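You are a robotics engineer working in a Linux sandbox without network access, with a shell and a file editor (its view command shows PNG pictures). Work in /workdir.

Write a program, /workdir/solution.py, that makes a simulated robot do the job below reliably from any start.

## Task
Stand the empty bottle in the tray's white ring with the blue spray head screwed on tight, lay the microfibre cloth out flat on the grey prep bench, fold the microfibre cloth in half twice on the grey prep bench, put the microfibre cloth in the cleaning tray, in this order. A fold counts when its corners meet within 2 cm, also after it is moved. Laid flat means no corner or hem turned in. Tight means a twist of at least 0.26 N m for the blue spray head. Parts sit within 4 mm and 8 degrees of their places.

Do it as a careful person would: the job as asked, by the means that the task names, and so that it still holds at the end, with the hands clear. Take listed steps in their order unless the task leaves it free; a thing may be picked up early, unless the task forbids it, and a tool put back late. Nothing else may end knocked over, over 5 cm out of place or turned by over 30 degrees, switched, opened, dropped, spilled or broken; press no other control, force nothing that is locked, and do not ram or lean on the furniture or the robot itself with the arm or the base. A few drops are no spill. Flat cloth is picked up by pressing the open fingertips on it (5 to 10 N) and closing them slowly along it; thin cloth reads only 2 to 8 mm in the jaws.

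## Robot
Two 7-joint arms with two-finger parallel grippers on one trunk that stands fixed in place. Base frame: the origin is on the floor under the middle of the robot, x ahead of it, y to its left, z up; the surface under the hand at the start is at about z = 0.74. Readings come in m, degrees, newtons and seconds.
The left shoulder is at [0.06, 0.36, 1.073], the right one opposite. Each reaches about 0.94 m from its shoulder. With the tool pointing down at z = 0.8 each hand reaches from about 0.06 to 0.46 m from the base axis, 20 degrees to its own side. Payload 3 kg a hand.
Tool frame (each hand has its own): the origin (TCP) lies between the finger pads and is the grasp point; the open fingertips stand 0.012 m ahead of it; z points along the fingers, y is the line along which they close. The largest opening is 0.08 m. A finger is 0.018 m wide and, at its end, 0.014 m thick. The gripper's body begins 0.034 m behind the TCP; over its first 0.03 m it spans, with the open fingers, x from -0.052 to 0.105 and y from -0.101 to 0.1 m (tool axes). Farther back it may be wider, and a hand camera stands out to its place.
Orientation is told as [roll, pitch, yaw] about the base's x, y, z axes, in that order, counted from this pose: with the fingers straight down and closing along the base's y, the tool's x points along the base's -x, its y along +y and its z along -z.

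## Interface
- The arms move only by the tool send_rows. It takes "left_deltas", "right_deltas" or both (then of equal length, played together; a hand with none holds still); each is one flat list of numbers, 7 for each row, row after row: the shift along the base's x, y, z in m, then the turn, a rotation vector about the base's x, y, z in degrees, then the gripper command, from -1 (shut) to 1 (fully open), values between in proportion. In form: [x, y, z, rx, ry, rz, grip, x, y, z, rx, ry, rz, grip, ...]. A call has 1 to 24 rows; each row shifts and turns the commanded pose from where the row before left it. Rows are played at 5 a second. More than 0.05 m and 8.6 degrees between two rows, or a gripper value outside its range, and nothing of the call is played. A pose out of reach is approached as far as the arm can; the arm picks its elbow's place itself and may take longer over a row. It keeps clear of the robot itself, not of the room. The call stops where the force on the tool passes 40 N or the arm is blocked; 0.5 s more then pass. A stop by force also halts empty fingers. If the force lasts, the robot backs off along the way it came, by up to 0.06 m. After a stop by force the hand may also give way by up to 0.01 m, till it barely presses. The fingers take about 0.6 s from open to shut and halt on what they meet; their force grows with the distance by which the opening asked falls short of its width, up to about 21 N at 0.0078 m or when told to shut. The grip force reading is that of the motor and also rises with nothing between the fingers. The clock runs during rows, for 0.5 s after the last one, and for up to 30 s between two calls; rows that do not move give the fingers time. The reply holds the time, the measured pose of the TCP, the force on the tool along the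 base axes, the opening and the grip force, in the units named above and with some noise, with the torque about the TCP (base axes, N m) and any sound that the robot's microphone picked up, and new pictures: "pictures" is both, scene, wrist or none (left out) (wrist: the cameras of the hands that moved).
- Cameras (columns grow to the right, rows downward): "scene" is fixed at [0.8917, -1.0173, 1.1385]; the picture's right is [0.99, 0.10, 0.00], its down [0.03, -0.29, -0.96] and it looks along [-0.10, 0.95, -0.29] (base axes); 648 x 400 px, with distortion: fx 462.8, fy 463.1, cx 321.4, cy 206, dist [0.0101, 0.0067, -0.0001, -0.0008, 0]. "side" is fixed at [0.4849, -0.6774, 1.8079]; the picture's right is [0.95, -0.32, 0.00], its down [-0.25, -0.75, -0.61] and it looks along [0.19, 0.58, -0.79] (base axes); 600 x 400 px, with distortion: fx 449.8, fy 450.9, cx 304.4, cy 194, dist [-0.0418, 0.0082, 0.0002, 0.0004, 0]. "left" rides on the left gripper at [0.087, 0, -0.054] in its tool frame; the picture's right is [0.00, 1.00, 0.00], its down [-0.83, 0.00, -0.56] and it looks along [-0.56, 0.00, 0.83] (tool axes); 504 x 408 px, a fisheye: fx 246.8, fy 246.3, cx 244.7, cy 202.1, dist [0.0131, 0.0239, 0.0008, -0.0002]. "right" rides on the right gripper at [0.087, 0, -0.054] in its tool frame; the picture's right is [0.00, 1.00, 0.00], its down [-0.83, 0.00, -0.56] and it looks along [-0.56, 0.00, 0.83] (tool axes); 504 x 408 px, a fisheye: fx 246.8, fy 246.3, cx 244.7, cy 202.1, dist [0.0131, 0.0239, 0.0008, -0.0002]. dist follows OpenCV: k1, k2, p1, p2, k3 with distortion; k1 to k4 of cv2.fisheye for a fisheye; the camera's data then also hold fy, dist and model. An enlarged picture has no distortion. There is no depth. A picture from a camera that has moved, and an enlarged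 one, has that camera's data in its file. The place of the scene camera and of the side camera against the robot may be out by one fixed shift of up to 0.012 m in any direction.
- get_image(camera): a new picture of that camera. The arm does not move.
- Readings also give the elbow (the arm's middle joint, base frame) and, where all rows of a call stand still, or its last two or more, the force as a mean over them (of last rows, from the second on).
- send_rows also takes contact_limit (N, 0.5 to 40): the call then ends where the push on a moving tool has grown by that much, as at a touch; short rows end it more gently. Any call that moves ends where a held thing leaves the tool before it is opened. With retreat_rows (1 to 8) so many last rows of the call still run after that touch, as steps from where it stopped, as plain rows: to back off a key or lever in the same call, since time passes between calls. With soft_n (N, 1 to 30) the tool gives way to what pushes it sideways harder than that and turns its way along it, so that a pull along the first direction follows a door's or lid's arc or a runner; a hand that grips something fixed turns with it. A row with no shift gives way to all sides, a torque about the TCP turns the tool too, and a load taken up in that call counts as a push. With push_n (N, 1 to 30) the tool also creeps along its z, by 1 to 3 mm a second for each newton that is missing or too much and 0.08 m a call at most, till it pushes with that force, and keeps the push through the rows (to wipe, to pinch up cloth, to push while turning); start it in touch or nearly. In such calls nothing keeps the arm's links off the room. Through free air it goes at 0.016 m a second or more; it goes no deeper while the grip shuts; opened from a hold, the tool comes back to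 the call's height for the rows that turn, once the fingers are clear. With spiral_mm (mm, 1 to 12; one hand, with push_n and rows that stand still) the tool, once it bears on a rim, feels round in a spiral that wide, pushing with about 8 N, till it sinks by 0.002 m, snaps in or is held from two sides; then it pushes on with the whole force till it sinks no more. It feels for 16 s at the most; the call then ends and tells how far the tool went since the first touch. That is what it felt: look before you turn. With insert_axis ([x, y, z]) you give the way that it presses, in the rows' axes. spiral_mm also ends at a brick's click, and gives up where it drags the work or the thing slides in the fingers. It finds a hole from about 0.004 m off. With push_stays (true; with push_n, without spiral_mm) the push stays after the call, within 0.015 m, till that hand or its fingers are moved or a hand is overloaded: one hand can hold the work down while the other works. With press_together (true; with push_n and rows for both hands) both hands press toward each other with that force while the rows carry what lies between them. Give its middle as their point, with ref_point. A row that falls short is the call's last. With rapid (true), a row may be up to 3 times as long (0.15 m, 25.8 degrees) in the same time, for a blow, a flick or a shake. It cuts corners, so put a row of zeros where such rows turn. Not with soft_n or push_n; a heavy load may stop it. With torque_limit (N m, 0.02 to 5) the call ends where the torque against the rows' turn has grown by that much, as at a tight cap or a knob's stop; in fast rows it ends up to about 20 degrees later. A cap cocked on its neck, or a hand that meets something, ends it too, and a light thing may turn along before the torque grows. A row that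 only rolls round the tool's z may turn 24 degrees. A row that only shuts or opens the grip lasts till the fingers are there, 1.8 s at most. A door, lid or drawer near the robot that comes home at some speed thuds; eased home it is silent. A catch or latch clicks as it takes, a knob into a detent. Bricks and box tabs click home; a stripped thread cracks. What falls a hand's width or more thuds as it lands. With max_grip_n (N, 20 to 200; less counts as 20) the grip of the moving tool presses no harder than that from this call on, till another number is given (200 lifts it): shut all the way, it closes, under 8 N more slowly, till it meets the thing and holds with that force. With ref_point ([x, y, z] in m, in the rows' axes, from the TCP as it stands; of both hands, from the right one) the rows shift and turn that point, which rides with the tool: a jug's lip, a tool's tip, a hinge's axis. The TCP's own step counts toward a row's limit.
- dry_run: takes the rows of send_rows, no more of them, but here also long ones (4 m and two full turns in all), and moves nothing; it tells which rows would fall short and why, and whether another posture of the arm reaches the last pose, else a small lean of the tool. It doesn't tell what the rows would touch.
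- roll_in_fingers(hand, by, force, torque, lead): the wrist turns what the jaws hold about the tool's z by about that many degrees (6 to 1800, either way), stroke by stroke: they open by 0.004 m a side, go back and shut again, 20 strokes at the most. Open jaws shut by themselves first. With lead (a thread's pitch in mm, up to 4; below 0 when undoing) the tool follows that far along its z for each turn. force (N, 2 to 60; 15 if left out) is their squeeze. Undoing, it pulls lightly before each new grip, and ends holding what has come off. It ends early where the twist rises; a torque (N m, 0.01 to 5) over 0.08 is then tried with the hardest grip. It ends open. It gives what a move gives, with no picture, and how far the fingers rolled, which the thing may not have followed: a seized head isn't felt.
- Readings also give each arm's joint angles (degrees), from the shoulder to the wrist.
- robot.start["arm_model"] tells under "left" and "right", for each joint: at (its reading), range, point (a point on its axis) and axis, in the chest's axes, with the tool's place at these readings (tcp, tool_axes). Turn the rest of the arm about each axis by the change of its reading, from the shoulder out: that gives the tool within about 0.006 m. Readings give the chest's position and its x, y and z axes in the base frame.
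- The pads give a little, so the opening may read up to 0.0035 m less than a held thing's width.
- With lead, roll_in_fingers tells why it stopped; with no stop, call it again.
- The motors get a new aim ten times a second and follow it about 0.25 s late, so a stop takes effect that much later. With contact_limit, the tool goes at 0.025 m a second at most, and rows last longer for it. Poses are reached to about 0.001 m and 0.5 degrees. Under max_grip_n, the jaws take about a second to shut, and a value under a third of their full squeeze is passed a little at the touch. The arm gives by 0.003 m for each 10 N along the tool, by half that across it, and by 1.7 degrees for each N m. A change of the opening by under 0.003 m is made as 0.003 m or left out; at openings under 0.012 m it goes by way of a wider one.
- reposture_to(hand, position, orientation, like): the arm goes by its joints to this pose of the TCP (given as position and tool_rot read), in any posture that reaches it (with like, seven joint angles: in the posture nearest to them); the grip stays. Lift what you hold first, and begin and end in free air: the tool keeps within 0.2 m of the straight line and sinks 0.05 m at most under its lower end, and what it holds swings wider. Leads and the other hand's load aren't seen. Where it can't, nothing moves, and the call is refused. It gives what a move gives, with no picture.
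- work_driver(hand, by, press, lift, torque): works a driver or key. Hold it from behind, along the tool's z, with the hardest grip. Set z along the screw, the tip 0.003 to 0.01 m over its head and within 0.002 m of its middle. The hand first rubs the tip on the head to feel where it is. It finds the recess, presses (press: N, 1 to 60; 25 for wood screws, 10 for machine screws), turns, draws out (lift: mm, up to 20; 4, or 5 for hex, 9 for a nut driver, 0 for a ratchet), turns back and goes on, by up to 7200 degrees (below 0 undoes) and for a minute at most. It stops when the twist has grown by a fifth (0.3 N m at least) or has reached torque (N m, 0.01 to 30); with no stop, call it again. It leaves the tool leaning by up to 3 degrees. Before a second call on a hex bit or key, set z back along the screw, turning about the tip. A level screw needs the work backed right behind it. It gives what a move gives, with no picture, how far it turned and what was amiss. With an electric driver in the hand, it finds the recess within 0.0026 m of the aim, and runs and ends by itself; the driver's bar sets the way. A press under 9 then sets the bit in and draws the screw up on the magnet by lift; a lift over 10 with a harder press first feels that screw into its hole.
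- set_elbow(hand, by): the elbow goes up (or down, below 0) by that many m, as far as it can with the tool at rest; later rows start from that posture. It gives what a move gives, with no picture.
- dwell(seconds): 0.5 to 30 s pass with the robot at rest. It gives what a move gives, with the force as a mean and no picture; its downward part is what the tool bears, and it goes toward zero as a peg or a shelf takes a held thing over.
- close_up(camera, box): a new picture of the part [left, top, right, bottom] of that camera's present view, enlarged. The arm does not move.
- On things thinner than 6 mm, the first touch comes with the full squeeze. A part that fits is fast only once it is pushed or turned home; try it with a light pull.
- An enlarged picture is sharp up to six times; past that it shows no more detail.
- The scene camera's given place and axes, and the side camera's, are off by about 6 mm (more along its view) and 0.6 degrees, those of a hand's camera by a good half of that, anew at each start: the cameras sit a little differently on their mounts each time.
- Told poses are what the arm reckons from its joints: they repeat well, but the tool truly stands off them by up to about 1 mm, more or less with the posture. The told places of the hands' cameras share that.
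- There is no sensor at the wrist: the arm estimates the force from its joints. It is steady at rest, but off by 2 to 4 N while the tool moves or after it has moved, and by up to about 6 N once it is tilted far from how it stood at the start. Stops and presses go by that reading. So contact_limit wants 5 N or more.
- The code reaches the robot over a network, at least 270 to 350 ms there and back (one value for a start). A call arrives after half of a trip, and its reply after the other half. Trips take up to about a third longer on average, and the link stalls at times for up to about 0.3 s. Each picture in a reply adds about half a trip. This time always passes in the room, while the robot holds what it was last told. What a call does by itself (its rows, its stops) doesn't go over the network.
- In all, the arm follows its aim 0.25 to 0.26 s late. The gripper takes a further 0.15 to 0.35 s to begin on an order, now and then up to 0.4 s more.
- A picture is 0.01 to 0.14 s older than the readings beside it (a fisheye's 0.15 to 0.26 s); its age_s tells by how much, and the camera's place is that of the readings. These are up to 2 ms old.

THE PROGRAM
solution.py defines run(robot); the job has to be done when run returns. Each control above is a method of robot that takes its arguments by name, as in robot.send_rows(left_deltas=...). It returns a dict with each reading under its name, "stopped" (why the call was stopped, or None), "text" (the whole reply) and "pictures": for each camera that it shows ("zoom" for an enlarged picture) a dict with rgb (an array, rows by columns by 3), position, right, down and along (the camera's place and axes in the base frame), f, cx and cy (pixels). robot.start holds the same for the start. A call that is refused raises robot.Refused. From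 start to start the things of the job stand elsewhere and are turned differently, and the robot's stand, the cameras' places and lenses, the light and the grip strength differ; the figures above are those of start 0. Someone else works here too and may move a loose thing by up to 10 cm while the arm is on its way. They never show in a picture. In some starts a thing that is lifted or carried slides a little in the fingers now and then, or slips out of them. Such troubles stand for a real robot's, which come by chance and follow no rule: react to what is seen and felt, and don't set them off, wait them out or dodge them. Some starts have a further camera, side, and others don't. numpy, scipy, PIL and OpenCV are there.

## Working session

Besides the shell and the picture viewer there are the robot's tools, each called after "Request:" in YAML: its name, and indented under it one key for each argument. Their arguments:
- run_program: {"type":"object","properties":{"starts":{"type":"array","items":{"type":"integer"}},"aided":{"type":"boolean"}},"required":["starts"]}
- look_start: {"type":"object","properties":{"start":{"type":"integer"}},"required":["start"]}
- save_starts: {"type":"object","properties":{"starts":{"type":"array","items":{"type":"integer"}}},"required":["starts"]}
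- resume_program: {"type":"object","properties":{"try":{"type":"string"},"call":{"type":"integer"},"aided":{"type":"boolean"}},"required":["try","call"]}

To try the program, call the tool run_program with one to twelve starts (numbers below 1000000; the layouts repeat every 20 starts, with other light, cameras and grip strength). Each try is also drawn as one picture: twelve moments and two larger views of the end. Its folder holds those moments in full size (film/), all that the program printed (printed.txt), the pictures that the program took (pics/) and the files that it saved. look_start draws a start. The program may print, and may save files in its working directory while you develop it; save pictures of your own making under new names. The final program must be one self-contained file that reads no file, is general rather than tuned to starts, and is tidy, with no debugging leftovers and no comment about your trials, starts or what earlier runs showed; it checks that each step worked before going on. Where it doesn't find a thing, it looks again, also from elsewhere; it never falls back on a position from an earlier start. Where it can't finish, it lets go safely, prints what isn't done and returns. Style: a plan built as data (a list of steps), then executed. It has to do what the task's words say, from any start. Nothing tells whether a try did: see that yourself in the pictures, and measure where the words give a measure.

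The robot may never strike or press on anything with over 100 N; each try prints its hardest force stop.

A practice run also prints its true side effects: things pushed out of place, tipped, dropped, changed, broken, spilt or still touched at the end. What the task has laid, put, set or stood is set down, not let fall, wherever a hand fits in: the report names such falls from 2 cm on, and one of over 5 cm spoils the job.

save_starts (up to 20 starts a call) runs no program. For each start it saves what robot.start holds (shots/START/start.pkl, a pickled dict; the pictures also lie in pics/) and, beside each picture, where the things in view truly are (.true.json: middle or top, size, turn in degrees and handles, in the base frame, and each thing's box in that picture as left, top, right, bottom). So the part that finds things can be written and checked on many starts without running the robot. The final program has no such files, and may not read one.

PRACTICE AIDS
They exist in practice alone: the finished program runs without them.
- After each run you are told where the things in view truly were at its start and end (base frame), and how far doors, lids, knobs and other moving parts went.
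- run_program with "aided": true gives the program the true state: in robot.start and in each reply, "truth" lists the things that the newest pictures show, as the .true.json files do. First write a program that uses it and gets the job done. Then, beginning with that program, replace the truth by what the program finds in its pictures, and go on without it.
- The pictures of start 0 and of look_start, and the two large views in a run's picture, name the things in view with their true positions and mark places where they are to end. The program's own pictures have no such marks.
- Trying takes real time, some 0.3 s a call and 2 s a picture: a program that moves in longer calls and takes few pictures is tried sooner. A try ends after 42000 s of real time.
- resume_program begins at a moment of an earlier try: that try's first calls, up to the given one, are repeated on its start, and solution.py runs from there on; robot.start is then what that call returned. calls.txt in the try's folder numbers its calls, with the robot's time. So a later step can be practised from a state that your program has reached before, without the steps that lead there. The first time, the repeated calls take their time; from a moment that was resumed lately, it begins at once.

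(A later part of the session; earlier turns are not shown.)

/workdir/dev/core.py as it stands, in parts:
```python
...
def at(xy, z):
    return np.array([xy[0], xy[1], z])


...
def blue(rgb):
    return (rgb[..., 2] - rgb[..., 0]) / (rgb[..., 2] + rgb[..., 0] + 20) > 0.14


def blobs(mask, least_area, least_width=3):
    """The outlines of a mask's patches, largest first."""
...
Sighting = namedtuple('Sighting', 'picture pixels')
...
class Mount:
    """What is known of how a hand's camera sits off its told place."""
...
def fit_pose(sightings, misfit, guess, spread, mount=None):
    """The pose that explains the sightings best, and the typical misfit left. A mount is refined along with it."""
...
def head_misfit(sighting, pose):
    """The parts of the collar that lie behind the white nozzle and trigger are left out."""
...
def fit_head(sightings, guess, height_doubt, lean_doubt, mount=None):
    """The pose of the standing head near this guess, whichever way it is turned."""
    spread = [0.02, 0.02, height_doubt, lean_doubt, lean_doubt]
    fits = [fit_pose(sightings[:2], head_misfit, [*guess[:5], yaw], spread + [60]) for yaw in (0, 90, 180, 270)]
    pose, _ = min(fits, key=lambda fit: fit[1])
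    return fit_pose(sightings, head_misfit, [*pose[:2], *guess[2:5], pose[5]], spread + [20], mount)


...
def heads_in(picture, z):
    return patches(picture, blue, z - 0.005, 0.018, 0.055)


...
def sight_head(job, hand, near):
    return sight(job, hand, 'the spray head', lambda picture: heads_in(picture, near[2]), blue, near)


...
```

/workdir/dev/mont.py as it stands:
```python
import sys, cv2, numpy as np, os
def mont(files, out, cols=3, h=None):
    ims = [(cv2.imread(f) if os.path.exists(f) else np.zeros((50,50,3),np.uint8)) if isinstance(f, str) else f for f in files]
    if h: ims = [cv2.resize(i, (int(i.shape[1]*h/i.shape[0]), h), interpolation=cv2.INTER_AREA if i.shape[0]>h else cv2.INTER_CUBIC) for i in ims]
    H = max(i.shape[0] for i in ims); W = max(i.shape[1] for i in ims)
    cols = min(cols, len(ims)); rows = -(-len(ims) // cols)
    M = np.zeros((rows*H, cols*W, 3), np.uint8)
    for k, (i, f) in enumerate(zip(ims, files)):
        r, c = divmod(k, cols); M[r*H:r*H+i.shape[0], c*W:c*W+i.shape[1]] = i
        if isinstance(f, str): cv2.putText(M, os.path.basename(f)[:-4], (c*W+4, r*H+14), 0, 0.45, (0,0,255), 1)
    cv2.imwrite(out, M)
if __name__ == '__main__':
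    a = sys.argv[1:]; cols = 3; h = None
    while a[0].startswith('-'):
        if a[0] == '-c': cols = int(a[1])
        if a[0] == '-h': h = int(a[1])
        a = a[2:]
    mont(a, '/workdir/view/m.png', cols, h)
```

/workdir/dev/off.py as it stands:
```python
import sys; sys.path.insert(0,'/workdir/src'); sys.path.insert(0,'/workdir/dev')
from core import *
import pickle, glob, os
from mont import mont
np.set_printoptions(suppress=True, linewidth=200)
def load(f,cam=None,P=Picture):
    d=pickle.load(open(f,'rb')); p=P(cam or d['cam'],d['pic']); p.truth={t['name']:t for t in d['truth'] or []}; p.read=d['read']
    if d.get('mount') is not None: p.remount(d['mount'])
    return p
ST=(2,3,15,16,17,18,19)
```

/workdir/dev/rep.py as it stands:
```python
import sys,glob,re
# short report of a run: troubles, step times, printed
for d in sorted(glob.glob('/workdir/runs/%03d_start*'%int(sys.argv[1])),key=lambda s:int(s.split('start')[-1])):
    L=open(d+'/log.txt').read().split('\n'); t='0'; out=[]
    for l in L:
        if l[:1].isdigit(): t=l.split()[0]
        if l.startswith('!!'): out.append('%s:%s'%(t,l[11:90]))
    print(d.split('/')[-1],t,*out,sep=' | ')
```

Request:
run_program:
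  starts: [120,121,122,123,124,125,126,127,128,129,130,131]
  aided: true

```text
start 120: the program ran to its end; ended at 770 s after 329 calls; force stops 1, the hardest at 40 N; side effects: none; picture: runs/030_start120/film.png
truly, at the start (base frame, m): empty spray bottle middle [0.653, -0.015, 0.822], turned -89.0 degrees; blue spray head middle [0.617, -0.112, 0.844], turned -78.0 degrees; microfibre cloth middle [0.479, -0.193, 0.761], its own corners [[0.436, -0.087, 0.747], [0.457, -0.23, 0.742], [0.437, -0.179, 0.804], [0.558, -0.093, 0.742]], 30% lying open; grey prep bench top [0.715, 0.15, 0.74], turned -90.0 degrees; kit tray top [0.493, 0.46, 0.744], turned -90.0 degrees; new spray trigger middle [0.613, -0.093, 0.902], turned to -0.0 degrees (shut 0.0, open 22.0); steel stand middle [0.618, -0.118, 0.816], turned -78.0 degrees
truly, at the end (base frame, m): empty spray bottle middle [0.632, 0.499, 0.826], turned 14.0 degrees; blue spray head middle [0.626, 0.499, 0.86], turned 0.0 degrees; microfibre cloth middle [0.356, 0.116, 0.738], its own corners [[0.368, -0.096, 0.755], [0.476, 0.214, 0.742], [0.311, 0.299, 0.673], [0.468, 0.083, 0.745]], 55% lying open; grey prep bench top [0.715, 0.15, 0.74], turned -90.0 degrees; kit tray top [0.493, 0.46, 0.744], turned -90.0 degrees; new spray trigger middle [0.607, 0.5, 0.918], turned to -0.0 degrees (shut 0.0, open 22.0); cleaning tray middle [0.525, 0.46, 0.753], turned -90.0 degrees
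truly, parts that move: new spray trigger turns from 0 (shut) to 22 (open) degrees: -0 at the start, -0 to -0 on the way, -0 at the end
Could not stand the bottle in the ring: the spray head does not stand upright
Could not lay2: the cloth does not hang open
Could not lay2: stopped in row 7 (left hand): the force on the tool passed its limit at 40 N (the readings are from after the stop); the commanded pose is now the measured one
Could not lay2: no corner of the cloth can be taken
Could not lay2: the cloth does not come between the fingers
Not done: lay2; f1; f2; stow; take the hands clear

start 121: the program ran to its end; ended at 110 s after 81 calls; force stops 0; side effects: none; picture: runs/030_start121/film.png
truly, at the start (base frame, m): empty spray bottle middle [0.632, -0.006, 0.822], turned -94.0 degrees; blue spray head middle [0.667, -0.089, 0.844], turned -60.0 degrees; microfibre cloth middle [0.479, -0.193, 0.761], its own corners [[0.436, -0.087, 0.747], [0.457, -0.23, 0.742], [0.437, -0.179, 0.804], [0.558, -0.093, 0.742]], 30% lying open; grey prep bench top [0.715, 0.15, 0.74], turned -90.0 degrees; kit tray top [0.493, 0.46, 0.744], turned -90.0 degrees; new spray trigger middle [0.657, -0.073, 0.902], turned to -0.0 degrees (shut 0.0, open 22.0); steel stand middle [0.67, -0.095, 0.816], turned -60.0 degrees; cleaning tray middle [0.525, 0.46, 0.753], turned -90.0 degrees
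truly, at the end (base frame, m): empty spray bottle middle [0.632, -0.006, 0.822], turned -94.0 degrees; blue spray head middle [0.667, -0.089, 0.844], turned -60.0 degrees; microfibre cloth middle [0.479, -0.193, 0.761], its own corners [[0.436, -0.087, 0.747], [0.457, -0.23, 0.742], [0.437, -0.179, 0.804], [0.558, -0.093, 0.742]], 30% lying open; grey prep bench top [0.715, 0.15, 0.74], turned -90.0 degrees; kit tray top [0.493, 0.46, 0.744], turned -90.0 degrees; new spray trigger middle [0.657, -0.073, 0.902], turned to -0.0 degrees (shut 0.0, open 22.0); steel stand middle [0.67, -0.095, 0.816], turned -60.0 degrees; cleaning tray middle [0.525, 0.46, 0.753], turned -90.0 degrees
truly, parts that move: new spray trigger turns from 0 (shut) to 22 (open) degrees: -0 at the start, -0 to -0 on the way, -0 at the end
Could not find the bottle and the spray head: the pictures of the spray head disagree
Could not find the bottle and the spray head: the pictures of the spray head disagree
Could not find the bottle and the spray head: the pictures of the spray head disagree
Could not find the bottle and the spray head: the pictures of the spray head disagree
Not done: find the bottle and the spray head; hold the bottle; set the spray head on the bottle; screw the spray head tight; stand the bottle in the ring; lay; f1; f2; lay2; f1; f2; stow; take the hands clear

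start 122: the program ran to its end; ended at 383 s after 176 calls; force stops 0; side effects: kit cloth on the floor; picture: runs/030_start122/film.png
truly, at the start (base frame, m): empty spray bottle middle [0.721, 0.084, 0.822], turned -57.0 degrees; blue spray head middle [0.739, -0.025, 0.844], turned -77.0 degrees; microfibre cloth middle [0.529, -0.143, 0.761], its own corners [[0.486, -0.037, 0.747], [0.507, -0.18, 0.742], [0.487, -0.129, 0.804], [0.608, -0.043, 0.742]], 30% lying open; grey prep bench top [0.765, 0.2, 0.74], turned -90.0 degrees; kit tray top [0.543, 0.51, 0.744], turned -90.0 degrees; new spray trigger middle [0.734, -0.007, 0.902], turned to -0.0 degrees (shut 0.0, open 22.0); steel stand middle [0.74, -0.031, 0.816], turned -77.0 degrees
truly, at the end (base frame, m): empty spray bottle middle [0.682, 0.551, 0.826], turned 42.0 degrees; blue spray head middle [0.676, 0.551, 0.86], turned 0.0 degrees; microfibre cloth middle [0.304, 0.331, 0.012], its own corners [[0.193, 0.411, 0.002], [0.444, 0.332, 0.015], [0.259, 0.25, 0.016], [0.239, 0.466, 0.002]], 42% lying open; grey prep bench top [0.765, 0.2, 0.74], turned -90.0 degrees; kit tray top [0.543, 0.51, 0.744], turned -90.0 degrees; new spray trigger middle [0.657, 0.551, 0.918], turned to -0.0 degrees (shut 0.0, open 22.0); cleaning tray middle [0.575, 0.51, 0.753], turned -90.0 degrees
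truly, parts that move: new spray trigger turns from 0 (shut) to 22 (open) degrees: -0 at the start, -0 to -0 on the way, -0 at the end
Could not lay: stopped in row 5 (right hand): the held thing left the tool; the commanded pose is now the measured one
Could not lay: the cloth is not where it was
Could not lay: the cloth is not where it was
Could not lay: the cloth is not where it was
Could not lay: the cloth is not where it was
Not done: lay; f1; f2; lay2; f1; f2; stow; take the hands clear

start 123: the program ran to its end; ended at 561 s after 234 calls; force stops 0; side effects: none; picture: runs/030_start123/film.png
truly, at the start (base frame, m): empty spray bottle middle [0.663, 0.08, 0.822], turned -126.0 degrees; blue spray head middle [0.656, -0.028, 0.844], turned -110.0 degrees; microfibre cloth middle [0.479, -0.143, 0.761], its own corners [[0.436, -0.037, 0.747], [0.457, -0.18, 0.742], [0.437, -0.129, 0.804], [0.558, -0.043, 0.742]], 30% lying open; grey prep bench top [0.715, 0.2, 0.74], turned -90.0 degrees; kit tray top [0.493, 0.51, 0.744], turned -90.0 degrees; new spray trigger middle [0.662, -0.01, 0.902], turned to -0.0 degrees (shut 0.0, open 22.0); steel stand middle [0.654, -0.033, 0.816], turned -110.0 degrees
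truly, at the end (base frame, m): empty spray bottle middle [0.634, 0.55, 0.826], turned -27.0 degrees; blue spray head middle [0.64, 0.55, 0.86], turned -180.0 degrees; microfibre cloth middle [0.521, 0.207, 0.742], its own corners [[0.356, 0.079, 0.749], [0.691, 0.087, 0.746], [0.688, 0.335, 0.745], [0.355, 0.334, 0.742]], 99% lying open; grey prep bench top [0.715, 0.2, 0.74], turned -90.0 degrees; kit tray top [0.493, 0.51, 0.744], turned -90.0 degrees; cleaning tray middle [0.525, 0.51, 0.753], turned -90.0 degrees; steel stand middle [0.654, -0.033, 0.816], turned -110.0 degrees; new spray trigger middle [0.659, 0.55, 0.918], turned to -0.0 degrees (shut 0.0, open 22.0)
truly, parts that move: new spray trigger turns from 0 (shut) to 22 (open) degrees: -0 at the start, -0 to -0 on the way, -0 at the end
Could not f1: a pose is out of reach
Could not f1: a pose is out of reach
Not done: f1; f2; stow; take the hands clear

start 124: the program ran to its end; ended at 634 s after 272 calls; force stops 0; side effects: none; picture: runs/030_start124/film.png
truly, at the start (base frame, m): empty spray bottle middle [0.633, 0.015, 0.822], turned -91.0 degrees; blue spray head middle [0.632, -0.105, 0.844], turned -104.0 degrees; microfibre cloth middle [0.429, -0.193, 0.761], its own corners [[0.386, -0.087, 0.747], [0.407, -0.23, 0.742], [0.387, -0.179, 0.804], [0.508, -0.093, 0.742]], 30% lying open; grey prep bench top [0.665, 0.15, 0.74], turned -90.0 degrees; kit tray top [0.443, 0.46, 0.744], turned -90.0 degrees; new spray trigger middle [0.637, -0.086, 0.902], turned to -0.0 degrees (shut 0.0, open 22.0); steel stand middle [0.631, -0.11, 0.816], turned -104.0 degrees
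truly, at the end (base frame, m): empty spray bottle middle [0.61, 0.579, 0.826], turned 1.0 degrees; blue spray head middle [0.616, 0.578, 0.86], turned 169.0 degrees; microfibre cloth middle [0.45, 0.486, 0.76], its own corners [[0.518, 0.411, 0.752], [0.507, 0.408, 0.745], [0.513, 0.426, 0.78], [0.516, 0.407, 0.771]], 25% lying open; grey prep bench top [0.665, 0.15, 0.74], turned -90.0 degrees; kit tray top [0.465, 0.569, 0.744], turned -102.0 degrees; new spray trigger middle [0.635, 0.574, 0.918], turned to -0.0 degrees (shut 0.0, open 22.0); cleaning tray middle [0.497, 0.562, 0.753], turned -102.0 degrees; steel stand middle [0.631, -0.11, 0.816], turned -104.0 degrees
truly, parts that move: new spray trigger turns from 0 (shut) to 22 (open) degrees: -0 at the start, -0 to -0 on the way, -0 at the end
Could not f1: a pose is out of reach
Done.

start 125: the program ran to its end; ended at 523 s after 226 calls; force stops 1, the hardest at 51 N; side effects: none; picture: runs/030_start125/film.png
truly, at the start (base frame, m): empty spray bottle middle [0.541, 0.063, 0.822], turned -113.0 degrees; blue spray head middle [0.586, -0.081, 0.844], turned -94.0 degrees; microfibre cloth middle [0.379, -0.143, 0.761], its own corners [[0.336, -0.037, 0.747], [0.357, -0.18, 0.742], [0.337, -0.129, 0.804], [0.458, -0.043, 0.742]], 30% lying open; grey prep bench top [0.615, 0.2, 0.74], turned -90.0 degrees; kit tray top [0.393, 0.51, 0.744], turned -90.0 degrees; new spray trigger middle [0.587, -0.062, 0.902], turned to -0.0 degrees (shut 0.0, open 22.0); steel stand middle [0.585, -0.087, 0.816], turned -94.0 degrees
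truly, at the end (base frame, m): empty spray bottle middle [0.531, 0.551, 0.826], turned -59.0 degrees; blue spray head middle [0.537, 0.551, 0.86], turned -180.0 degrees; microfibre cloth middle [0.375, -0.041, 0.746], its own corners [[0.531, -0.095, 0.742], [0.337, 0.165, 0.742], [0.464, 0.013, 0.744], [0.331, -0.242, 0.756]], 62% lying open; grey prep bench top [0.615, 0.2, 0.74], turned -90.0 degrees; kit tray top [0.392, 0.51, 0.744], turned -90.0 degrees; steel stand middle [0.585, -0.087, 0.816], turned -94.0 degrees
truly, parts that move: new spray trigger turns from 0 (shut) to 22 (open) degrees: -0 at the start, -0 to -0 on the way, -0 at the end
Could not lay: a hand would strike the stand or the bottle
Could not lay: a pose is out of reach
Could not lay: a hand would strike the stand or the bottle
Could not lay: no corner of the cloth can be taken
Could not lay: stopped in row 7 (right hand): the force on the tool passed its limit at 51 N (the readings are from after the stop); the commanded pose is now the measured one
Not done: lay; f1; f2; lay2; f1; f2; stow; take the hands clear

start 126: the program ran to its end; ended at 1064 s after 415 calls; force stops 2, the hardest at 70 N; side effects: none; picture: runs/030_start126/film.png
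truly, at the start (base frame, m): empty spray bottle middle [0.538, -0.002, 0.822], turned -89.0 degrees; blue spray head middle [0.59, -0.098, 0.844], turned -120.0 degrees; microfibre cloth middle [0.379, -0.193, 0.761], its own corners [[0.336, -0.087, 0.747], [0.357, -0.23, 0.742], [0.337, -0.179, 0.804], [0.458, -0.093, 0.742]], 30% lying open; grey prep bench top [0.615, 0.15, 0.74], turned -90.0 degrees; kit tray top [0.393, 0.46, 0.744], turned -90.0 degrees; new spray trigger middle [0.6, -0.082, 0.902], turned to -0.0 degrees (shut 0.0, open 22.0); steel stand middle [0.587, -0.103, 0.816], turned -120.0 degrees
truly, at the end (base frame, m): empty spray bottle middle [0.534, 0.501, 0.826], turned 7.0 degrees; blue spray head middle [0.54, 0.501, 0.86], turned -180.0 degrees; microfibre cloth middle [0.404, 0.464, 0.753], its own corners [[0.488, 0.414, 0.75], [0.485, 0.403, 0.746], [0.484, 0.425, 0.765], [0.48, 0.392, 0.762]], 26% lying open; grey prep bench top [0.615, 0.15, 0.74], turned -90.0 degrees; kit tray top [0.393, 0.46, 0.744], turned -90.0 degrees; new spray trigger middle [0.559, 0.501, 0.918], turned to -0.0 degrees (shut 0.0, open 22.0); cleaning tray middle [0.425, 0.46, 0.753], turned -90.0 degrees; steel stand middle [0.587, -0.103, 0.816], turned -120.0 degrees
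truly, parts that move: new spray trigger turns from 0 (shut) to 22 (open) degrees: -0 at the start, -0 to -0 on the way, -0 at the end
Could not lay2: the cloth does not hang open
Could not lay2: a pose is out of reach
Could not f2: the corners of the second fold do not meet
Could not lay2: stopped in row 7 (left hand): the force on the tool passed its limit at 51 N (the readings are from after the stop); the commanded pose is now the measured one
Done.

start 127: the program ran to its end; ended at 559 s after 238 calls; force stops 0; side effects: none; picture: runs/030_start127/film.png
truly, at the start (base frame, m): empty spray bottle middle [0.643, 0.117, 0.822], turned -70.0 degrees; blue spray head middle [0.67, 0.006, 0.844], turned -58.0 degrees; microfibre cloth middle [0.479, -0.093, 0.761], its own corners [[0.436, 0.013, 0.747], [0.457, -0.13, 0.742], [0.437, -0.079, 0.804], [0.558, 0.007, 0.742]], 30% lying open; grey prep bench top [0.715, 0.25, 0.74], turned -90.0 degrees; kit tray top [0.493, 0.56, 0.744], turned -90.0 degrees; new spray trigger middle [0.66, 0.022, 0.902], turned to -0.0 degrees (shut 0.0, open 22.0); steel stand middle [0.673, 0.001, 0.816], turned -58.0 degrees
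truly, at the end (base frame, m): empty spray bottle middle [0.633, 0.6, 0.826], turned 26.0 degrees; blue spray head middle [0.627, 0.6, 0.86], turned 0.0 degrees; microfibre cloth middle [0.526, 0.268, 0.742], its own corners [[0.361, 0.144, 0.751], [0.694, 0.145, 0.744], [0.693, 0.392, 0.742], [0.361, 0.397, 0.742]], 100% lying open; grey prep bench top [0.715, 0.25, 0.74], turned -90.0 degrees; kit tray top [0.493, 0.56, 0.744], turned -90.0 degrees; new spray trigger middle [0.608, 0.6, 0.918], turned to -0.0 degrees (shut 0.0, open 22.0); cleaning tray middle [0.525, 0.56, 0.753], turned -90.0 degrees; steel stand middle [0.673, 0.001, 0.816], turned -58.0 degrees
truly, parts that move: new spray trigger turns from 0 (shut) to 22 (open) degrees: -0 at the start, -0 to -0 on the way, -0 at the end
Could not f1: a pose is out of reach
Could not f1: a pose is out of reach
Not done: f1; f2; stow; take the hands clear

start 128: the program ran to its end; ended at 1233 s after 463 calls; force stops 2, the hardest at 52 N; side effects: none; picture: runs/030_start128/film.png
truly, at the start (base frame, m): empty spray bottle middle [0.532, -0.016, 0.822], turned -99.0 degrees; blue spray head middle [0.542, -0.103, 0.844], turned -84.0 degrees; microfibre cloth middle [0.379, -0.193, 0.761], its own corners [[0.336, -0.087, 0.747], [0.357, -0.23, 0.742], [0.337, -0.179, 0.804], [0.458, -0.093, 0.742]], 30% lying open; grey prep bench top [0.615, 0.15, 0.74], turned -90.0 degrees; kit tray top [0.393, 0.46, 0.744], turned -90.0 degrees; new spray trigger middle [0.54, -0.084, 0.902], turned to -0.0 degrees (shut 0.0, open 22.0); steel stand middle [0.543, -0.109, 0.816], turned -84.0 degrees; cleaning tray middle [0.425, 0.46, 0.753], turned -90.0 degrees
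truly, at the end (base frame, m): empty spray bottle middle [0.533, 0.501, 0.826], turned -45.0 degrees; blue spray head middle [0.539, 0.501, 0.86], turned 180.0 degrees; microfibre cloth middle [0.369, 0.079, 0.746], its own corners [[0.468, 0.033, 0.748], [0.309, 0.279, 0.742], [0.516, 0.141, 0.751], [0.329, -0.126, 0.758]], 60% lying open; grey prep bench top [0.615, 0.15, 0.74], turned -90.0 degrees; kit tray top [0.393, 0.46, 0.744], turned -90.0 degrees; steel stand middle [0.543, -0.109, 0.816], turned -84.0 degrees
truly, parts that move: new spray trigger turns from 0 (shut) to 22 (open) degrees: -0 at the start, -0 to -0 on the way, -0 at the end
Could not lay: no corner of the cloth can be taken
Could not f1: stopped in row 3 (left hand): the arm was blocked (arm near the robot's body); the commanded pose is now the measured one
Could not f2: the corners of the second fold do not meet
Could not lay: stopped in row 7 (left hand): the force on the tool passed its limit at 52 N (the readings are from after the stop); the commanded pose is now the measured one
Could not lay: no corner of the cloth can be taken
Could not lay2: the cloth does not hang open
Could not lay2: stopped in row 7 (left hand): the force on the tool passed its limit at 42 N (the readings are from after the stop); the commanded pose is now the measured one
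Could not lay2: a pose is out of reach
Could not lay2: no corner of the cloth can be taken
Not done: lay2; f1; f2; stow; take the hands clear

start 129: the program ran to its end; ended at 120 s after 81 calls; force stops 0; side effects: none; picture: runs/030_start129/film.png
truly, at the start (base frame, m): empty spray bottle middle [0.56, -0.019, 0.822], turned -94.0 degrees; blue spray head middle [0.52, -0.12, 0.844], turned -72.0 degrees; microfibre cloth middle [0.379, -0.243, 0.761], its own corners [[0.336, -0.137, 0.747], [0.357, -0.28, 0.742], [0.337, -0.229, 0.804], [0.458, -0.143, 0.742]], 30% lying open; grey prep bench top [0.615, 0.1, 0.74], turned -90.0 degrees; kit tray top [0.393, 0.41, 0.744], turned -90.0 degrees; new spray trigger middle [0.514, -0.102, 0.902], turned to -0.0 degrees (shut 0.0, open 22.0); cleaning tray middle [0.425, 0.41, 0.753], turned -90.0 degrees; steel stand middle [0.522, -0.126, 0.816], turned -72.0 degrees
truly, at the end (base frame, m): empty spray bottle middle [0.56, -0.019, 0.822], turned -94.0 degrees; blue spray head middle [0.52, -0.12, 0.844], turned -72.0 degrees; microfibre cloth middle [0.379, -0.243, 0.761], its own corners [[0.336, -0.137, 0.747], [0.357, -0.28, 0.742], [0.337, -0.229, 0.804], [0.458, -0.143, 0.742]], 30% lying open; grey prep bench top [0.615, 0.1, 0.74], turned -90.0 degrees; kit tray top [0.393, 0.41, 0.744], turned -90.0 degrees; new spray trigger middle [0.514, -0.102, 0.902], turned to -0.0 degrees (shut 0.0, open 22.0); steel stand middle [0.522, -0.126, 0.816], turned -72.0 degrees; cleaning tray middle [0.425, 0.41, 0.753], turned -90.0 degrees
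truly, parts that move: new spray trigger turns from 0 (shut) to 22 (open) degrees: -0 at the start, -0 to -0 on the way, -0 at the end
Could not find the bottle and the spray head: the pictures of the spray head disagree
Could not find the bottle and the spray head: the pictures of the spray head disagree
Could not find the bottle and the spray head: the pictures of the spray head disagree
Could not find the bottle and the spray head: the pictures of the spray head disagree
Not done: find the bottle and the spray head; hold the bottle; set the spray head on the bottle; screw the spray head tight; stand the bottle in the ring; lay; f1; f2; lay2; f1; f2; stow; take the hands clear

start 130: the program ran to its end; ended at 428 s after 191 calls; force stops 1, the hardest at 44 N; side effects: none; picture: runs/030_start130/film.png
truly, at the start (base frame, m): empty spray bottle middle [0.639, -0.02, 0.822], turned -97.0 degrees; blue spray head middle [0.578, -0.148, 0.844], turned -74.0 degrees; microfibre cloth middle [0.429, -0.243, 0.761], its own corners [[0.386, -0.137, 0.747], [0.407, -0.28, 0.742], [0.387, -0.229, 0.804], [0.508, -0.143, 0.742]], 30% lying open; grey prep bench top [0.665, 0.1, 0.74], turned -90.0 degrees; kit tray top [0.443, 0.41, 0.744], turned -90.0 degrees; new spray trigger middle [0.573, -0.129, 0.902], turned to -0.0 degrees (shut 0.0, open 22.0); steel stand middle [0.58, -0.154, 0.816], turned -74.0 degrees
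truly, at the end (base frame, m): empty spray bottle middle [0.584, 0.448, 0.826], turned -12.0 degrees; blue spray head middle [0.59, 0.448, 0.86], turned 180.0 degrees; microfibre cloth middle [0.546, 0.187, 0.747], its own corners [[0.621, -0.013, 0.754], [0.361, 0.185, 0.75], [0.509, 0.376, 0.753], [0.526, 0.2, 0.756]], 77% lying open; grey prep bench top [0.665, 0.1, 0.74], turned -90.0 degrees; kit tray top [0.443, 0.41, 0.744], turned -90.0 degrees; new spray trigger middle [0.609, 0.448, 0.918], turned to -0.0 degrees (shut 0.0, open 22.0); cleaning tray middle [0.475, 0.41, 0.753], turned -90.0 degrees; steel stand middle [0.58, -0.154, 0.816], turned -74.0 degrees
truly, parts that move: new spray trigger turns from 0 (shut) to 22 (open) degrees: -0 at the start, -0 to -0 on the way, -0 at the end
Could not lay: a hand would strike the stand or the bottle
Could not lay: a hand would strike the stand or the bottle
Could not lay: a hand would strike the stand or the bottle
Could not lay: stopped in row 7 (left hand): the force on the tool passed its limit at 44 N (the readings are from after the stop); the commanded pose is now the measured one
Could not lay: a hand would strike the stand or the bottle
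Not done: lay; f1; f2; lay2; f1; f2; stow; take the hands clear

start 131: the program ran to its end; ended at 944 s after 368 calls; force stops 0; side effects: none; picture: runs/030_start131/film.png
truly, at the start (base frame, m): empty spray bottle middle [0.552, -0.03, 0.822], turned -101.0 degrees; blue spray head middle [0.577, -0.16, 0.844], turned -87.0 degrees; microfibre cloth middle [0.379, -0.243, 0.761], its own corners [[0.336, -0.137, 0.747], [0.357, -0.28, 0.742], [0.337, -0.229, 0.804], [0.458, -0.143, 0.742]], 30% lying open; grey prep bench top [0.615, 0.1, 0.74], turned -90.0 degrees; kit tray top [0.393, 0.41, 0.744], turned -90.0 degrees; new spray trigger middle [0.576, -0.141, 0.902], turned to -0.0 degrees (shut 0.0, open 22.0); steel stand middle [0.577, -0.166, 0.816], turned -87.0 degrees
truly, at the end (base frame, m): empty spray bottle middle [0.535, 0.45, 0.826], turned 19.0 degrees; blue spray head middle [0.541, 0.45, 0.86], turned 180.0 degrees; microfibre cloth middle [0.397, 0.43, 0.754], its own corners [[0.477, 0.366, 0.752], [0.48, 0.365, 0.746], [0.478, 0.465, 0.767], [0.48, 0.365, 0.756]], 26% lying open; grey prep bench top [0.615, 0.1, 0.74], turned -90.0 degrees; kit tray top [0.394, 0.41, 0.744], turned -90.0 degrees; new spray trigger middle [0.56, 0.45, 0.918], turned to -0.0 degrees (shut 0.0, open 22.0); cleaning tray middle [0.426, 0.41, 0.753], turned -90.0 degrees; steel stand middle [0.577, -0.166, 0.816], turned -87.0 degrees
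truly, parts that move: new spray trigger turns from 0 (shut) to 22 (open) degrees: -0 at the start, -0 to -0 on the way, -0 at the end
Could not lay2: the cloth does not hang open
Could not lay2: the cloth does not hang open
Done.
```

```bash
cd /workdir; for s in 120 123 124 126 127 128 131; do echo "-- $s"; grep '^##' runs/030_start$s/log.txt | cut -c4-; done; python dev/rep.py 30 | cut -c1-400
```

```text
-- 120
flat t295 1.0
f1 v1 (2 -3 10 2) (-1 -1 18 3) top25 d170 b270
f1 patted (2 -3 10 2) (-1 -1 18 3) top19 d170 b265
f2 v1 z2 (1 -4 5) (7 -5 16) (7 10 18) xy 15 3d 20 top39 d176 b136
f2 loop z2 (1 -5 5) (7 -5 16) (8 12 18) xy 18 3d 22 top38 d177 b136
f2 corn z2 (1 -5 5) (7 -5 14) (9 11 16) xy 17 3d 20 top38 d176 b135
-- 123
flat t288 1.0
f1 v0 (12 -2 4 2) (1 0 6 3) top28 d169 b270
f1 patted (9 -2 2 2) (5 -2 6 3) top22 d171 b262
f2 v1 z2 (10 -4 2) (11 -5 16) (4 7 18) xy 13 3d 20 top45 d173 b136
f2 loop z2 (10 -4 2) (11 -4 16) (5 8 18) xy 13 3d 20 top44 d173 b136
f2 corn z2 (11 -4 2) (11 -5 15) (5 8 16) xy 13 3d 19 top44 d172 b137
flat t521 0.99
f1 v1 (-335 -7 9 6) (-333 0 2 5) top9 d336 b254
flat t545 0.99
f1 v2 (-335 -7 9 6) (-333 0 2 5) top9 d336 b255
-- 124
flat t276 1.0
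f1 v1 (0 -6 10 2) (7 -2 14 3) top27 d171 b271
f2 v2 z2 (1 -7 4) (3 -6 11) (0 6 15) xy 13 3d 17 top45 d173 b135
f2 loop z2 (1 -7 4) (3 -6 12) (0 7 15) xy 14 3d 17 top44 d173 b136
f2 corn z2 (1 -7 5) (3 -5 11) (-1 8 14) xy 15 3d 17 top44 d173 b136
flat t517 1.0
f1 v2 (-334 -2 2 7) (-335 4 7 4) top11 d337 b256
flat t533 1.0
f1 v3 (11 1 4 5) (9 -1 3 3) top18 d171 b269
f2 v1 z3 (12 1 2) (14 1 18) (10 21 25) xy 23 3d 32 top46 d176 b141
f2 loop z2 (12 -1 2) (13 -2 17) (7 17 23) xy 19 3d 28 top44 d175 b136
f2 corn z2 (12 0 2) (12 -2 17) (6 13 16) xy 16 3d 20 top44 d174 b136
tray z5 (10 4 12) (9 0 31) (3 19 40) xy 19 3d 39 top57 d186 b139
-- 126
flat t264 0.99
f1 v3 (-1 -5 6 2) (8 -8 5 4) top25 d169 b267
f2 v1 z2 (-1 -8 5) (7 -5 15) (-1 4 22) xy 12 3d 20 top42 d174 b134
f2 loop z2 (0 -7 5) (7 -4 15) (0 5 22) xy 11 3d 20 top41 d173 b134
f2 corn z2 (0 -7 5) (7 -5 13) (1 5 18) xy 12 3d 17 top41 d173 b134
flat t693 1.0
f1 v0 (-2 -6 5 2) (11 -8 7 2) top25 d170 b268
f1 patted (-2 -6 6 2) (17 -10 5 2) top21 d170 b263
f2 v2 z2 (-2 -3 5) (-7 -11 28) (-3 218 29) xy 229 3d 229 top41 d170 b242
flat t959 1.0
f1 v1 (3 2 12 2) (-1 -1 14 10) top21 d167 b268
f2 v0 z2 (3 6 4) (-2 -14 17) (-8 19 29) xy 33 3d 35 top42 d175 b145
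f2 loop z2 (2 5 4) (-4 -21 15) (-4 11 26) xy 31 3d 33 top35 d169 b150
f2 corn z2 (3 5 4) (-3 -21 15) (-3 8 20) xy 28 3d 29 top34 d170 b151
tray z6 (3 11 10) (-5 -11 22) (-1 22 25) xy 33 3d 33 top42 d178 b150
-- 127
flat t293 1.0
f1 v0 (3 -5 4 2) (12 -10 2 7) top23 d169 b267
f2 v2 z2 (4 -5 4) (15 -4 16) (5 7 18) xy 15 3d 20 top40 d179 b139
f2 loop z2 (4 -5 4) (14 -4 16) (6 9 17) xy 14 3d 20 top40 d179 b139
f2 corn z2 (4 -5 4) (15 -5 14) (7 8 16) xy 15 3d 19 top41 d178 b139
flat t520 1.0
f1 v1 (-333 -5 11 4) (-332 1 2 2) top11 d335 b256
flat t542 1.0
f1 v2 (-333 -5 11 4) (-332 1 2 2) top11 d335 b256
-- 128
flat t425 1.0
f1 v1 (-334 -7 2 3) (-333 2 2 13) top13 d336 b255
flat t446 1.0
f1 v2 (5 -5 10 2) (5 0 19 9) top21 d171 b267
f2 v1 z2 (7 -3 7) (1 0 15) (-8 24 24) xy 31 3d 35 top46 d174 b158
flat t758 1.0
f1 v3 (5 -1 9 2) (6 -4 9 2) top19 d170 b269
f1 patted (5 -1 8 2) (6 -4 9 2) top16 d170 b264
f2 v2 z2 (5 -2 8) (9 3 8) (6 15 20) xy 17 3d 24 top31 d175 b132
f2 loop z2 (5 -1 8) (9 4 8) (7 16 20) xy 17 3d 24 top30 d176 b132
f2 corn z2 (5 -2 7) (9 3 8) (6 15 18) xy 17 3d 22 top30 d175 b132
-- 131
flat t269 1.0
f1 v0 (6 -2 2 2) (9 -7 4 6) top24 d170 b268
f1 patted (6 -1 2 2) (22 -8 2 6) top18 d171 b261
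f2 v0 z2 (5 -1 3) (8 -2 18) (-5 13 18) xy 19 3d 22 top55 d173 b140
f2 loop z2 (6 -2 3) (8 -3 18) (-2 15 17) xy 20 3d 23 top52 d173 b139
f2 corn z2 (6 -2 3) (8 -3 15) (-2 15 15) xy 20 3d 22 top51 d171 b139
flat t842 1.0
f1 v1 (-5 -3 10 2) (-2 2 14 4) top20 d167 b267
f2 v1 z2 (-3 -1 8) (-2 -4 12) (4 17 21) xy 21 3d 25 top44 d176 b135
f2 loop z2 (-4 -2 8) (-1 -4 12) (4 90 20) xy 94 3d 94 top56 d178 b136
f2 corn z2 (-4 -2 8) (-1 -3 11) (3 92 21) xy 95 3d 95 top56 d177 b134
tray z6 (-3 1 12) (0 0 16) (3 100 27) xy 100 3d 102 top59 d186 b142
030_start120 | 770 | 176:'the spray head does not stand upright') | 536:'the cloth does not hang open') | 626:'stopped in row 7 (left hand): the force on the tool passed its limit at 40 N ( | 710:'no corner of the cloth can be taken') | 763:'the cloth does not come between the fingers')
030_start121 | 110 | 38:'the pictures of the spray head disagree') | 60:'the pictures of the spray head disagree') | 82:'the pictures of the spray head disagree') | 104:'the pictures of the spray head disagree')
030_start122 | 383 | 303:'stopped in row 5 (right hand): the held thing left the tool; the commanded pos | 330:'the cloth is not where it was') | 346:'the cloth is not where it was') | 362:'the cloth is not where it was') | 378:'the cloth is not where it was')
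030_start123 | 560 | 532:'a pose is out of reach') | 553:'a pose is out of reach')
030_start124 | 634 | 525:'a pose is out of reach')
030_start125 | 523 | 253:'a hand would strike the stand or the bottle') | 274:'a pose is out of reach') | 398:'a hand would strike the stand or the bottle') | 506:'no corner of the cloth can be taken') | 519:'stopped in row 7 (right hand): the force on the tool passed its limit at 51 N 
030_start126 | 1064 | 515:'the cloth does not hang open') | 554:'a pose is out of reach') | 761:'the corners of the second fold do not meet') | 910:'stopped in row 7 (left hand): the force on the tool passed its limit at 51 N (
030_start127 | 558 | 531:'a pose is out of reach') | 552:'a pose is out of reach')
030_start128 | 1233 | 268:'no corner of the cloth can be taken') | 436:"stopped in row 3 (left hand): the arm was blocked (arm near the robot's body); | 506:'the corners of the second fold do not meet') | 599:'stopped in row 7 (left hand): the force on the tool passed its limit at 52 N ( | 667:'no corner of the cloth can be taken') | 1016:'the cloth does not hang open') | 1117:'stopped in row 7 (l
030_start129 | 120 | 42:'the pictures of the spray head disagree') | 66:'the pictures of the spray head disagree') | 90:'the pictures of the spray head disagree') | 114:'the pictures of the spray head disagree')
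030_start130 | 428 | 298:'a hand would strike the stand or the bottle') | 332:'a hand would strike the stand or the bottle') | 365:'a hand would strike the stand or the bottle') | 389:'stopped in row 7 (left hand): the force on the tool passed its limit at 44 N ( | 419:'a hand would strike the stand or the bottle')
030_start131 | 944 | 537:'the cloth does not hang open') | 699:'the cloth does not hang open')
```

```bash
cd /workdir; ls runs/030_start121/*.jpg | head -22 | xargs -n1 basename | tr '\n' ' '; python - <<'E'
import glob,sys
sys.path.insert(0,'dev')
from mont import mont
fs=[]
for s in (121,129):
    f=sorted(glob.glob('runs/030_start%d/*sight_head.jpg'%s))[:6]; fs+=f[1::2]
f=sorted(glob.glob('runs/030_start120/*.jpg')); 
print([x.split('/')[-1] for x in f if 'head' in x])
mont(fs,'view/m.png',3,300)
E
grep -n -B8 -A3 '!!' runs/030_start120/log.txt | head -16 | cut -c1-200
```

```text
001_search.jpg 002_search.jpg 003_search.jpg 004_search.jpg 005_sight_ring.jpg 006_sight_ring.jpg 007_sight_ring.jpg 008_sight_ring.jpg 009_sight_ring.jpg 010_sight_ring.jpg 011_sight_ring.jpg 012_sight_ring.jpg 013_search.jpg 014_search.jpg 015_search.jpg 016_search.jpg 017_sight_head.jpg 018_sight_head.jpg 019_sight_head.jpg 020_sight_head.jpg 021_sight_head.jpg 022_sight_head.jpg ['017_sight_head.jpg', '018_sight_head.jpg', '019_sight_head.jpg', '020_sight_head.jpg', '021_sight_head.jpg', '022_sight_head.jpg', '029_sight_head.jpg', '030_sight_head.jpg', '031_head_in_hand.jpg', '032_head_in_hand.jpg', '033_head_in_hand.jpg', '034_head_in_hand.jpg', '035_sight_head.jpg', '036_sight_head.jpg', '037_sight_head.jpg', '038_sight_head.jpg', '043_sight_head.jpg', '044_sight_head.jpg', '049_sight_head.jpg', '050_sight_head.jpg', '051_sight_head.jpg', '052_sight_head.jpg', '057_sight_head.jpg',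 '058_sight_head.jpg']
87-166 PIC 039_sight_ring left
88-   > fit_ring [633.7 499.5]
89-166 PIC 041_see_bottle left
90-   > see_bottle [636.6 420.1 770.4]
91-170 stand_in_ring L(634 500 974) y0 w19.1 R(430 -360 1080) y30 w79.6 T0.14/-0.16 b(634 500 868) y14 t0 h(629 500 902) y0 t0
92-173 stand_in_ring/lower_to_touch L(634 500 932) y0 w19.1 R(430 -360 1080) y30 w79.6 T0.10/-0.16 b(634 500 826) y14 t0 h(629 500 860) y0 t0 stopped in row 10 (left hand): the force on the tool chang
93-176 stand_in_ring L(634 500 999) y0 w79.9 R(430 -360 1080) y30 w79.6 T0.06/-0.13 b(634 500 826) y14 t0 h(628 500 860) y0 t0
94-176 PIC 043_sight_head left
95:!! Trouble('the spray head does not stand upright')
96-180 let_go L(634 500 999) y0 w79.9 R(430 -360 1080) y30 w79.6 T0.05/-0.13 b(634 500 826) y14 t0 h(628 500 860) y0 t0
97-182 let_go L(634 500 999) y0 w79.9 R(430 -360 1080) y30 w79.6 T0.04/-0.13 b(634 500 826) y14 t0 h(628 500 860) y0 t0
98-== stand the bottle in the ring
--
261-517 open_out/trail_from_right_hand L(542 -99 1017) y-20 w79.9 R(450 -376 773) y0 w2.5 (417 -105 2) (429 -125 5) (546 -347 2) (526 -221 3) 0.43 top43
262-517 PIC 094_trail_from_right_hand left
263-525 open_out/release_cloth L(542 -99 1017) y-20 w79.9 R(450 -376 883) y0 w30.2 (417 -105 2) (429 -124 5) (545 -348 2) (526 -220 4) 0.44 top29
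```

View /workdir/view/m.png

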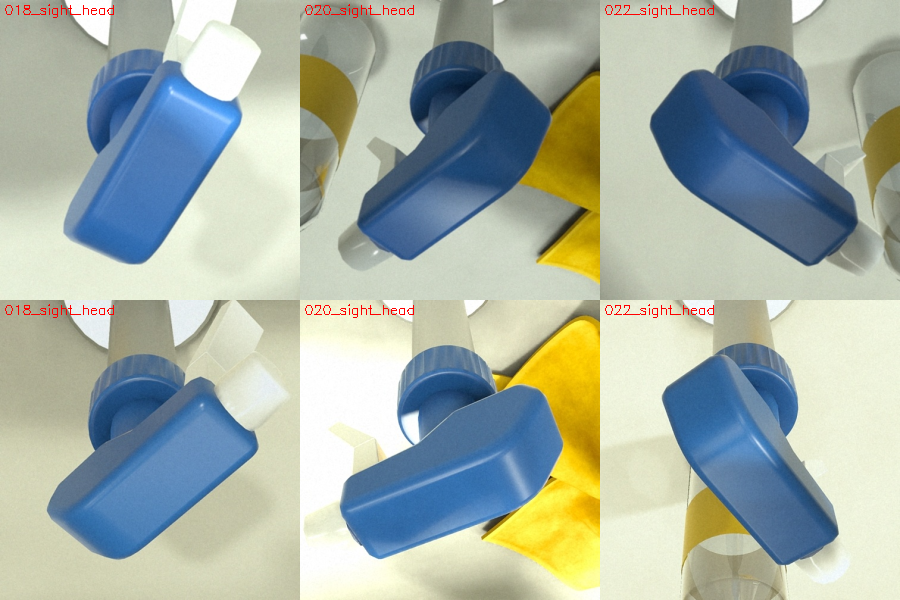

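```bash
cd /workdir; cat > /tmp/h.py <<'E'
import sys; sys.path.insert(0,'/workdir/dev')
from off import *
for s,first in ((121,0),(129,0),(120,0)):
    fs=sorted(glob.glob('runs/030_start%d/*sight_head.pkl'%s))[:6]
    S=[]
    for w,c in zip(fs[::2],fs[1::2]):
        W=load(w); P=load(c); o=blobs(blue(P.rgb),2000,11); S.append(Sighting(P,o[0]))
        print(s,[np.round(p,3) for p,_ in heads_in(W,0.92)],len(o),cv2.contourArea(o[0]),P.rgb.shape)
    t=P.truth['steel stand']; head=at(heads_in(W,0.92)[0][0],0.92)
    for yaw in (0,90,180,270):
        print('  ',fit_pose(S[:2],head_misfit,[*head,0,0,yaw],[.02,.02,.001,0,0,60]))
    m=Mount(); pose,lo=fit_head(S,[*head,0,0],0.001,0,m); print(pose,lo,m.error,t['centre'],P.truth['blue spray head']['yaw'])
    for x in S: print(np.round(head_misfit(x,pose)*1000,1)[::2])
E
python /tmp/h.py
```

```text
121 [array([ 0.669, -0.1  ,  0.915]), array([ 0.659, -0.314,  0.915])] 1 65104.5 (504, 504, 3)
121 [array([ 0.667, -0.089,  0.915])] 1 65553.5 (504, 504, 3)
121 [array([ 0.674, -0.093,  0.915])] 1 73426.0 (504, 504, 3)
   (array([  0.67267678,  -0.095247  ,   0.92198682,   0.        ,   0.        , -17.27214448]), 0.012363885495391762)
   (array([  0.66667418,  -0.09022963,   0.91955637,   0.        ,   0.        , 120.82969095]), 0.009174127223436718)
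   (array([  0.66667513,  -0.09022986,   0.91955711,   0.        ,   0.        , 120.83827631]), 0.00917348221683678)
   (array([  0.66610665,  -0.09235819,   0.92039972,   0.        ,   0.        , 296.66975113]), 0.008548575197860885)
[  0.66988875  -0.09484691   0.92043702   0.           0.         298.50199716] 0.006046967496852788 [0. 0. 0. 0. 0. 0.] [0.67, -0.095, 0.816] -60.0
[-0.2 -1.3  2.2  5.9  8.2  9.5  9.2  7.2  4.8  2.1 -0.2 -0.2 -0.1 -0.   0.9  2.8  2.8  1.9]
[ 2.4  6.9  6.6  0.  -3.3 -5.4 -6.8 -6.6 -4.8 -1.2  1.5  0.1 -0.1 -0.2 -0.2 -0.1 -1.9 -0.7]
[-1.1 -3.8 -6.3 -6.8 -5.6 -2.8  1.1  6.   7.   3.9  0.9 -1.9 -0.9  0.2  0.  -0.   0.   0.4]
129 [array([ 0.52 , -0.12 ,  0.915]), array([ 0.514, -0.343,  0.915])] 1 70884.0 (504, 504, 3)
129 [array([ 0.524, -0.128,  0.915])] 1 78152.5 (504, 504, 3)
129 [array([ 0.518, -0.125,  0.915])] 1 58597.0 (504, 504, 3)
   (array([ 0.52224561, -0.1187403 ,  0.92041531,  0.        ,  0.        ,  2.57739948]), 0.012637910322775024)
   (array([  0.52525753,  -0.12941323,   0.92263758,   0.        ,   0.        , 107.51219148]), 0.008298525613266225)
   (array([  0.52182533,  -0.12061274,   0.9188949 ,   0.        ,   0.        , 238.79948301]), 0.008456617416296785)
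   (array([  0.5217476 ,  -0.12065152,   0.91946985,   0.        ,   0.        , 282.83267944]), 0.0058122565025946656)
[  0.52253847  -0.12532451   0.92030514   0.           0.         285.38206184] 0.005180614987842478 [0. 0. 0. 0. 0. 0.] [0.522, -0.126, 0.816] -72.0
[-0.  -2.3 -0.4  3.6  7.3  9.3 10.   8.3  5.4  2.6 -0.1  0.1 -0.  -0.   0.   2.5  2.8  1.5]
[ 6.4 10.1 11.   7.8  0.1 -3.1 -4.9 -5.4 -2.9  0.1  2.2 -0.  -0.1 -0.1  0.   0.1 -1.   1.7]
[-1.9 -4.  -5.2 -5.6 -4.6 -2.8 -0.3  2.4  5.4  2.3  0.1 -2.  -0.1 -0.2 -0.2 -0.2  0.1  0.6]
120 [array([ 0.618, -0.117,  0.915]), array([ 0.614, -0.316,  0.915])] 1 72406.0 (504, 504, 3)
120 [array([ 0.617, -0.117,  0.915])] 1 78644.5 (504, 504, 3)
120 [array([ 0.617, -0.115,  0.915])] 1 50181.0 (504, 504, 3)
   (array([  0.61845247,  -0.1178445 ,   0.92167266,   0.        ,   0.        , 100.50216877]), 0.0023710144476845364)
   (array([  0.6184544 ,  -0.11784381,   0.92167616,   0.        ,   0.        , 100.51733655]), 0.002365861260513411)
   (array([  0.61999959,  -0.11687868,   0.92239595,   0.        ,   0.        , 174.89088102]), 0.009255009122263071)
   (array([  0.61975056,  -0.11721046,   0.92232946,   0.        ,   0.        , 282.60564359]), 0.005369775411623758)
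[  0.61757429  -0.11777068   0.92002014   0.           0.         101.4876392 ] 0.00026305264670290455 [-0.00151267 -0.00137995 -0.00630075 -0.08310159  0.01651063  0.05386715] [0.618, -0.118, 0.816] -78.0
[-0.5  0.   0.1 -0.1  0.1  0.1 -0.1 -0.1  0.   0.2 -0.  -0.1 -0.1 -0.1 -0.3 -0.2 -0.1  0.1]
[-0.  -0.2 -0.1 -0.1 -0.5 -0.3 -0.1 -0.2  0.2 -0.3  0.1  0.2  0.1  0.1 -0.  -0.  -0.2 -0.1]
[ 0.4  0.2  0.2  0.3  0.2  0.2  0.2 -0.1 -0.1  0.1  0.3 -0.1  1.   0.8  0.2  0.3  1.4  1.1]
```

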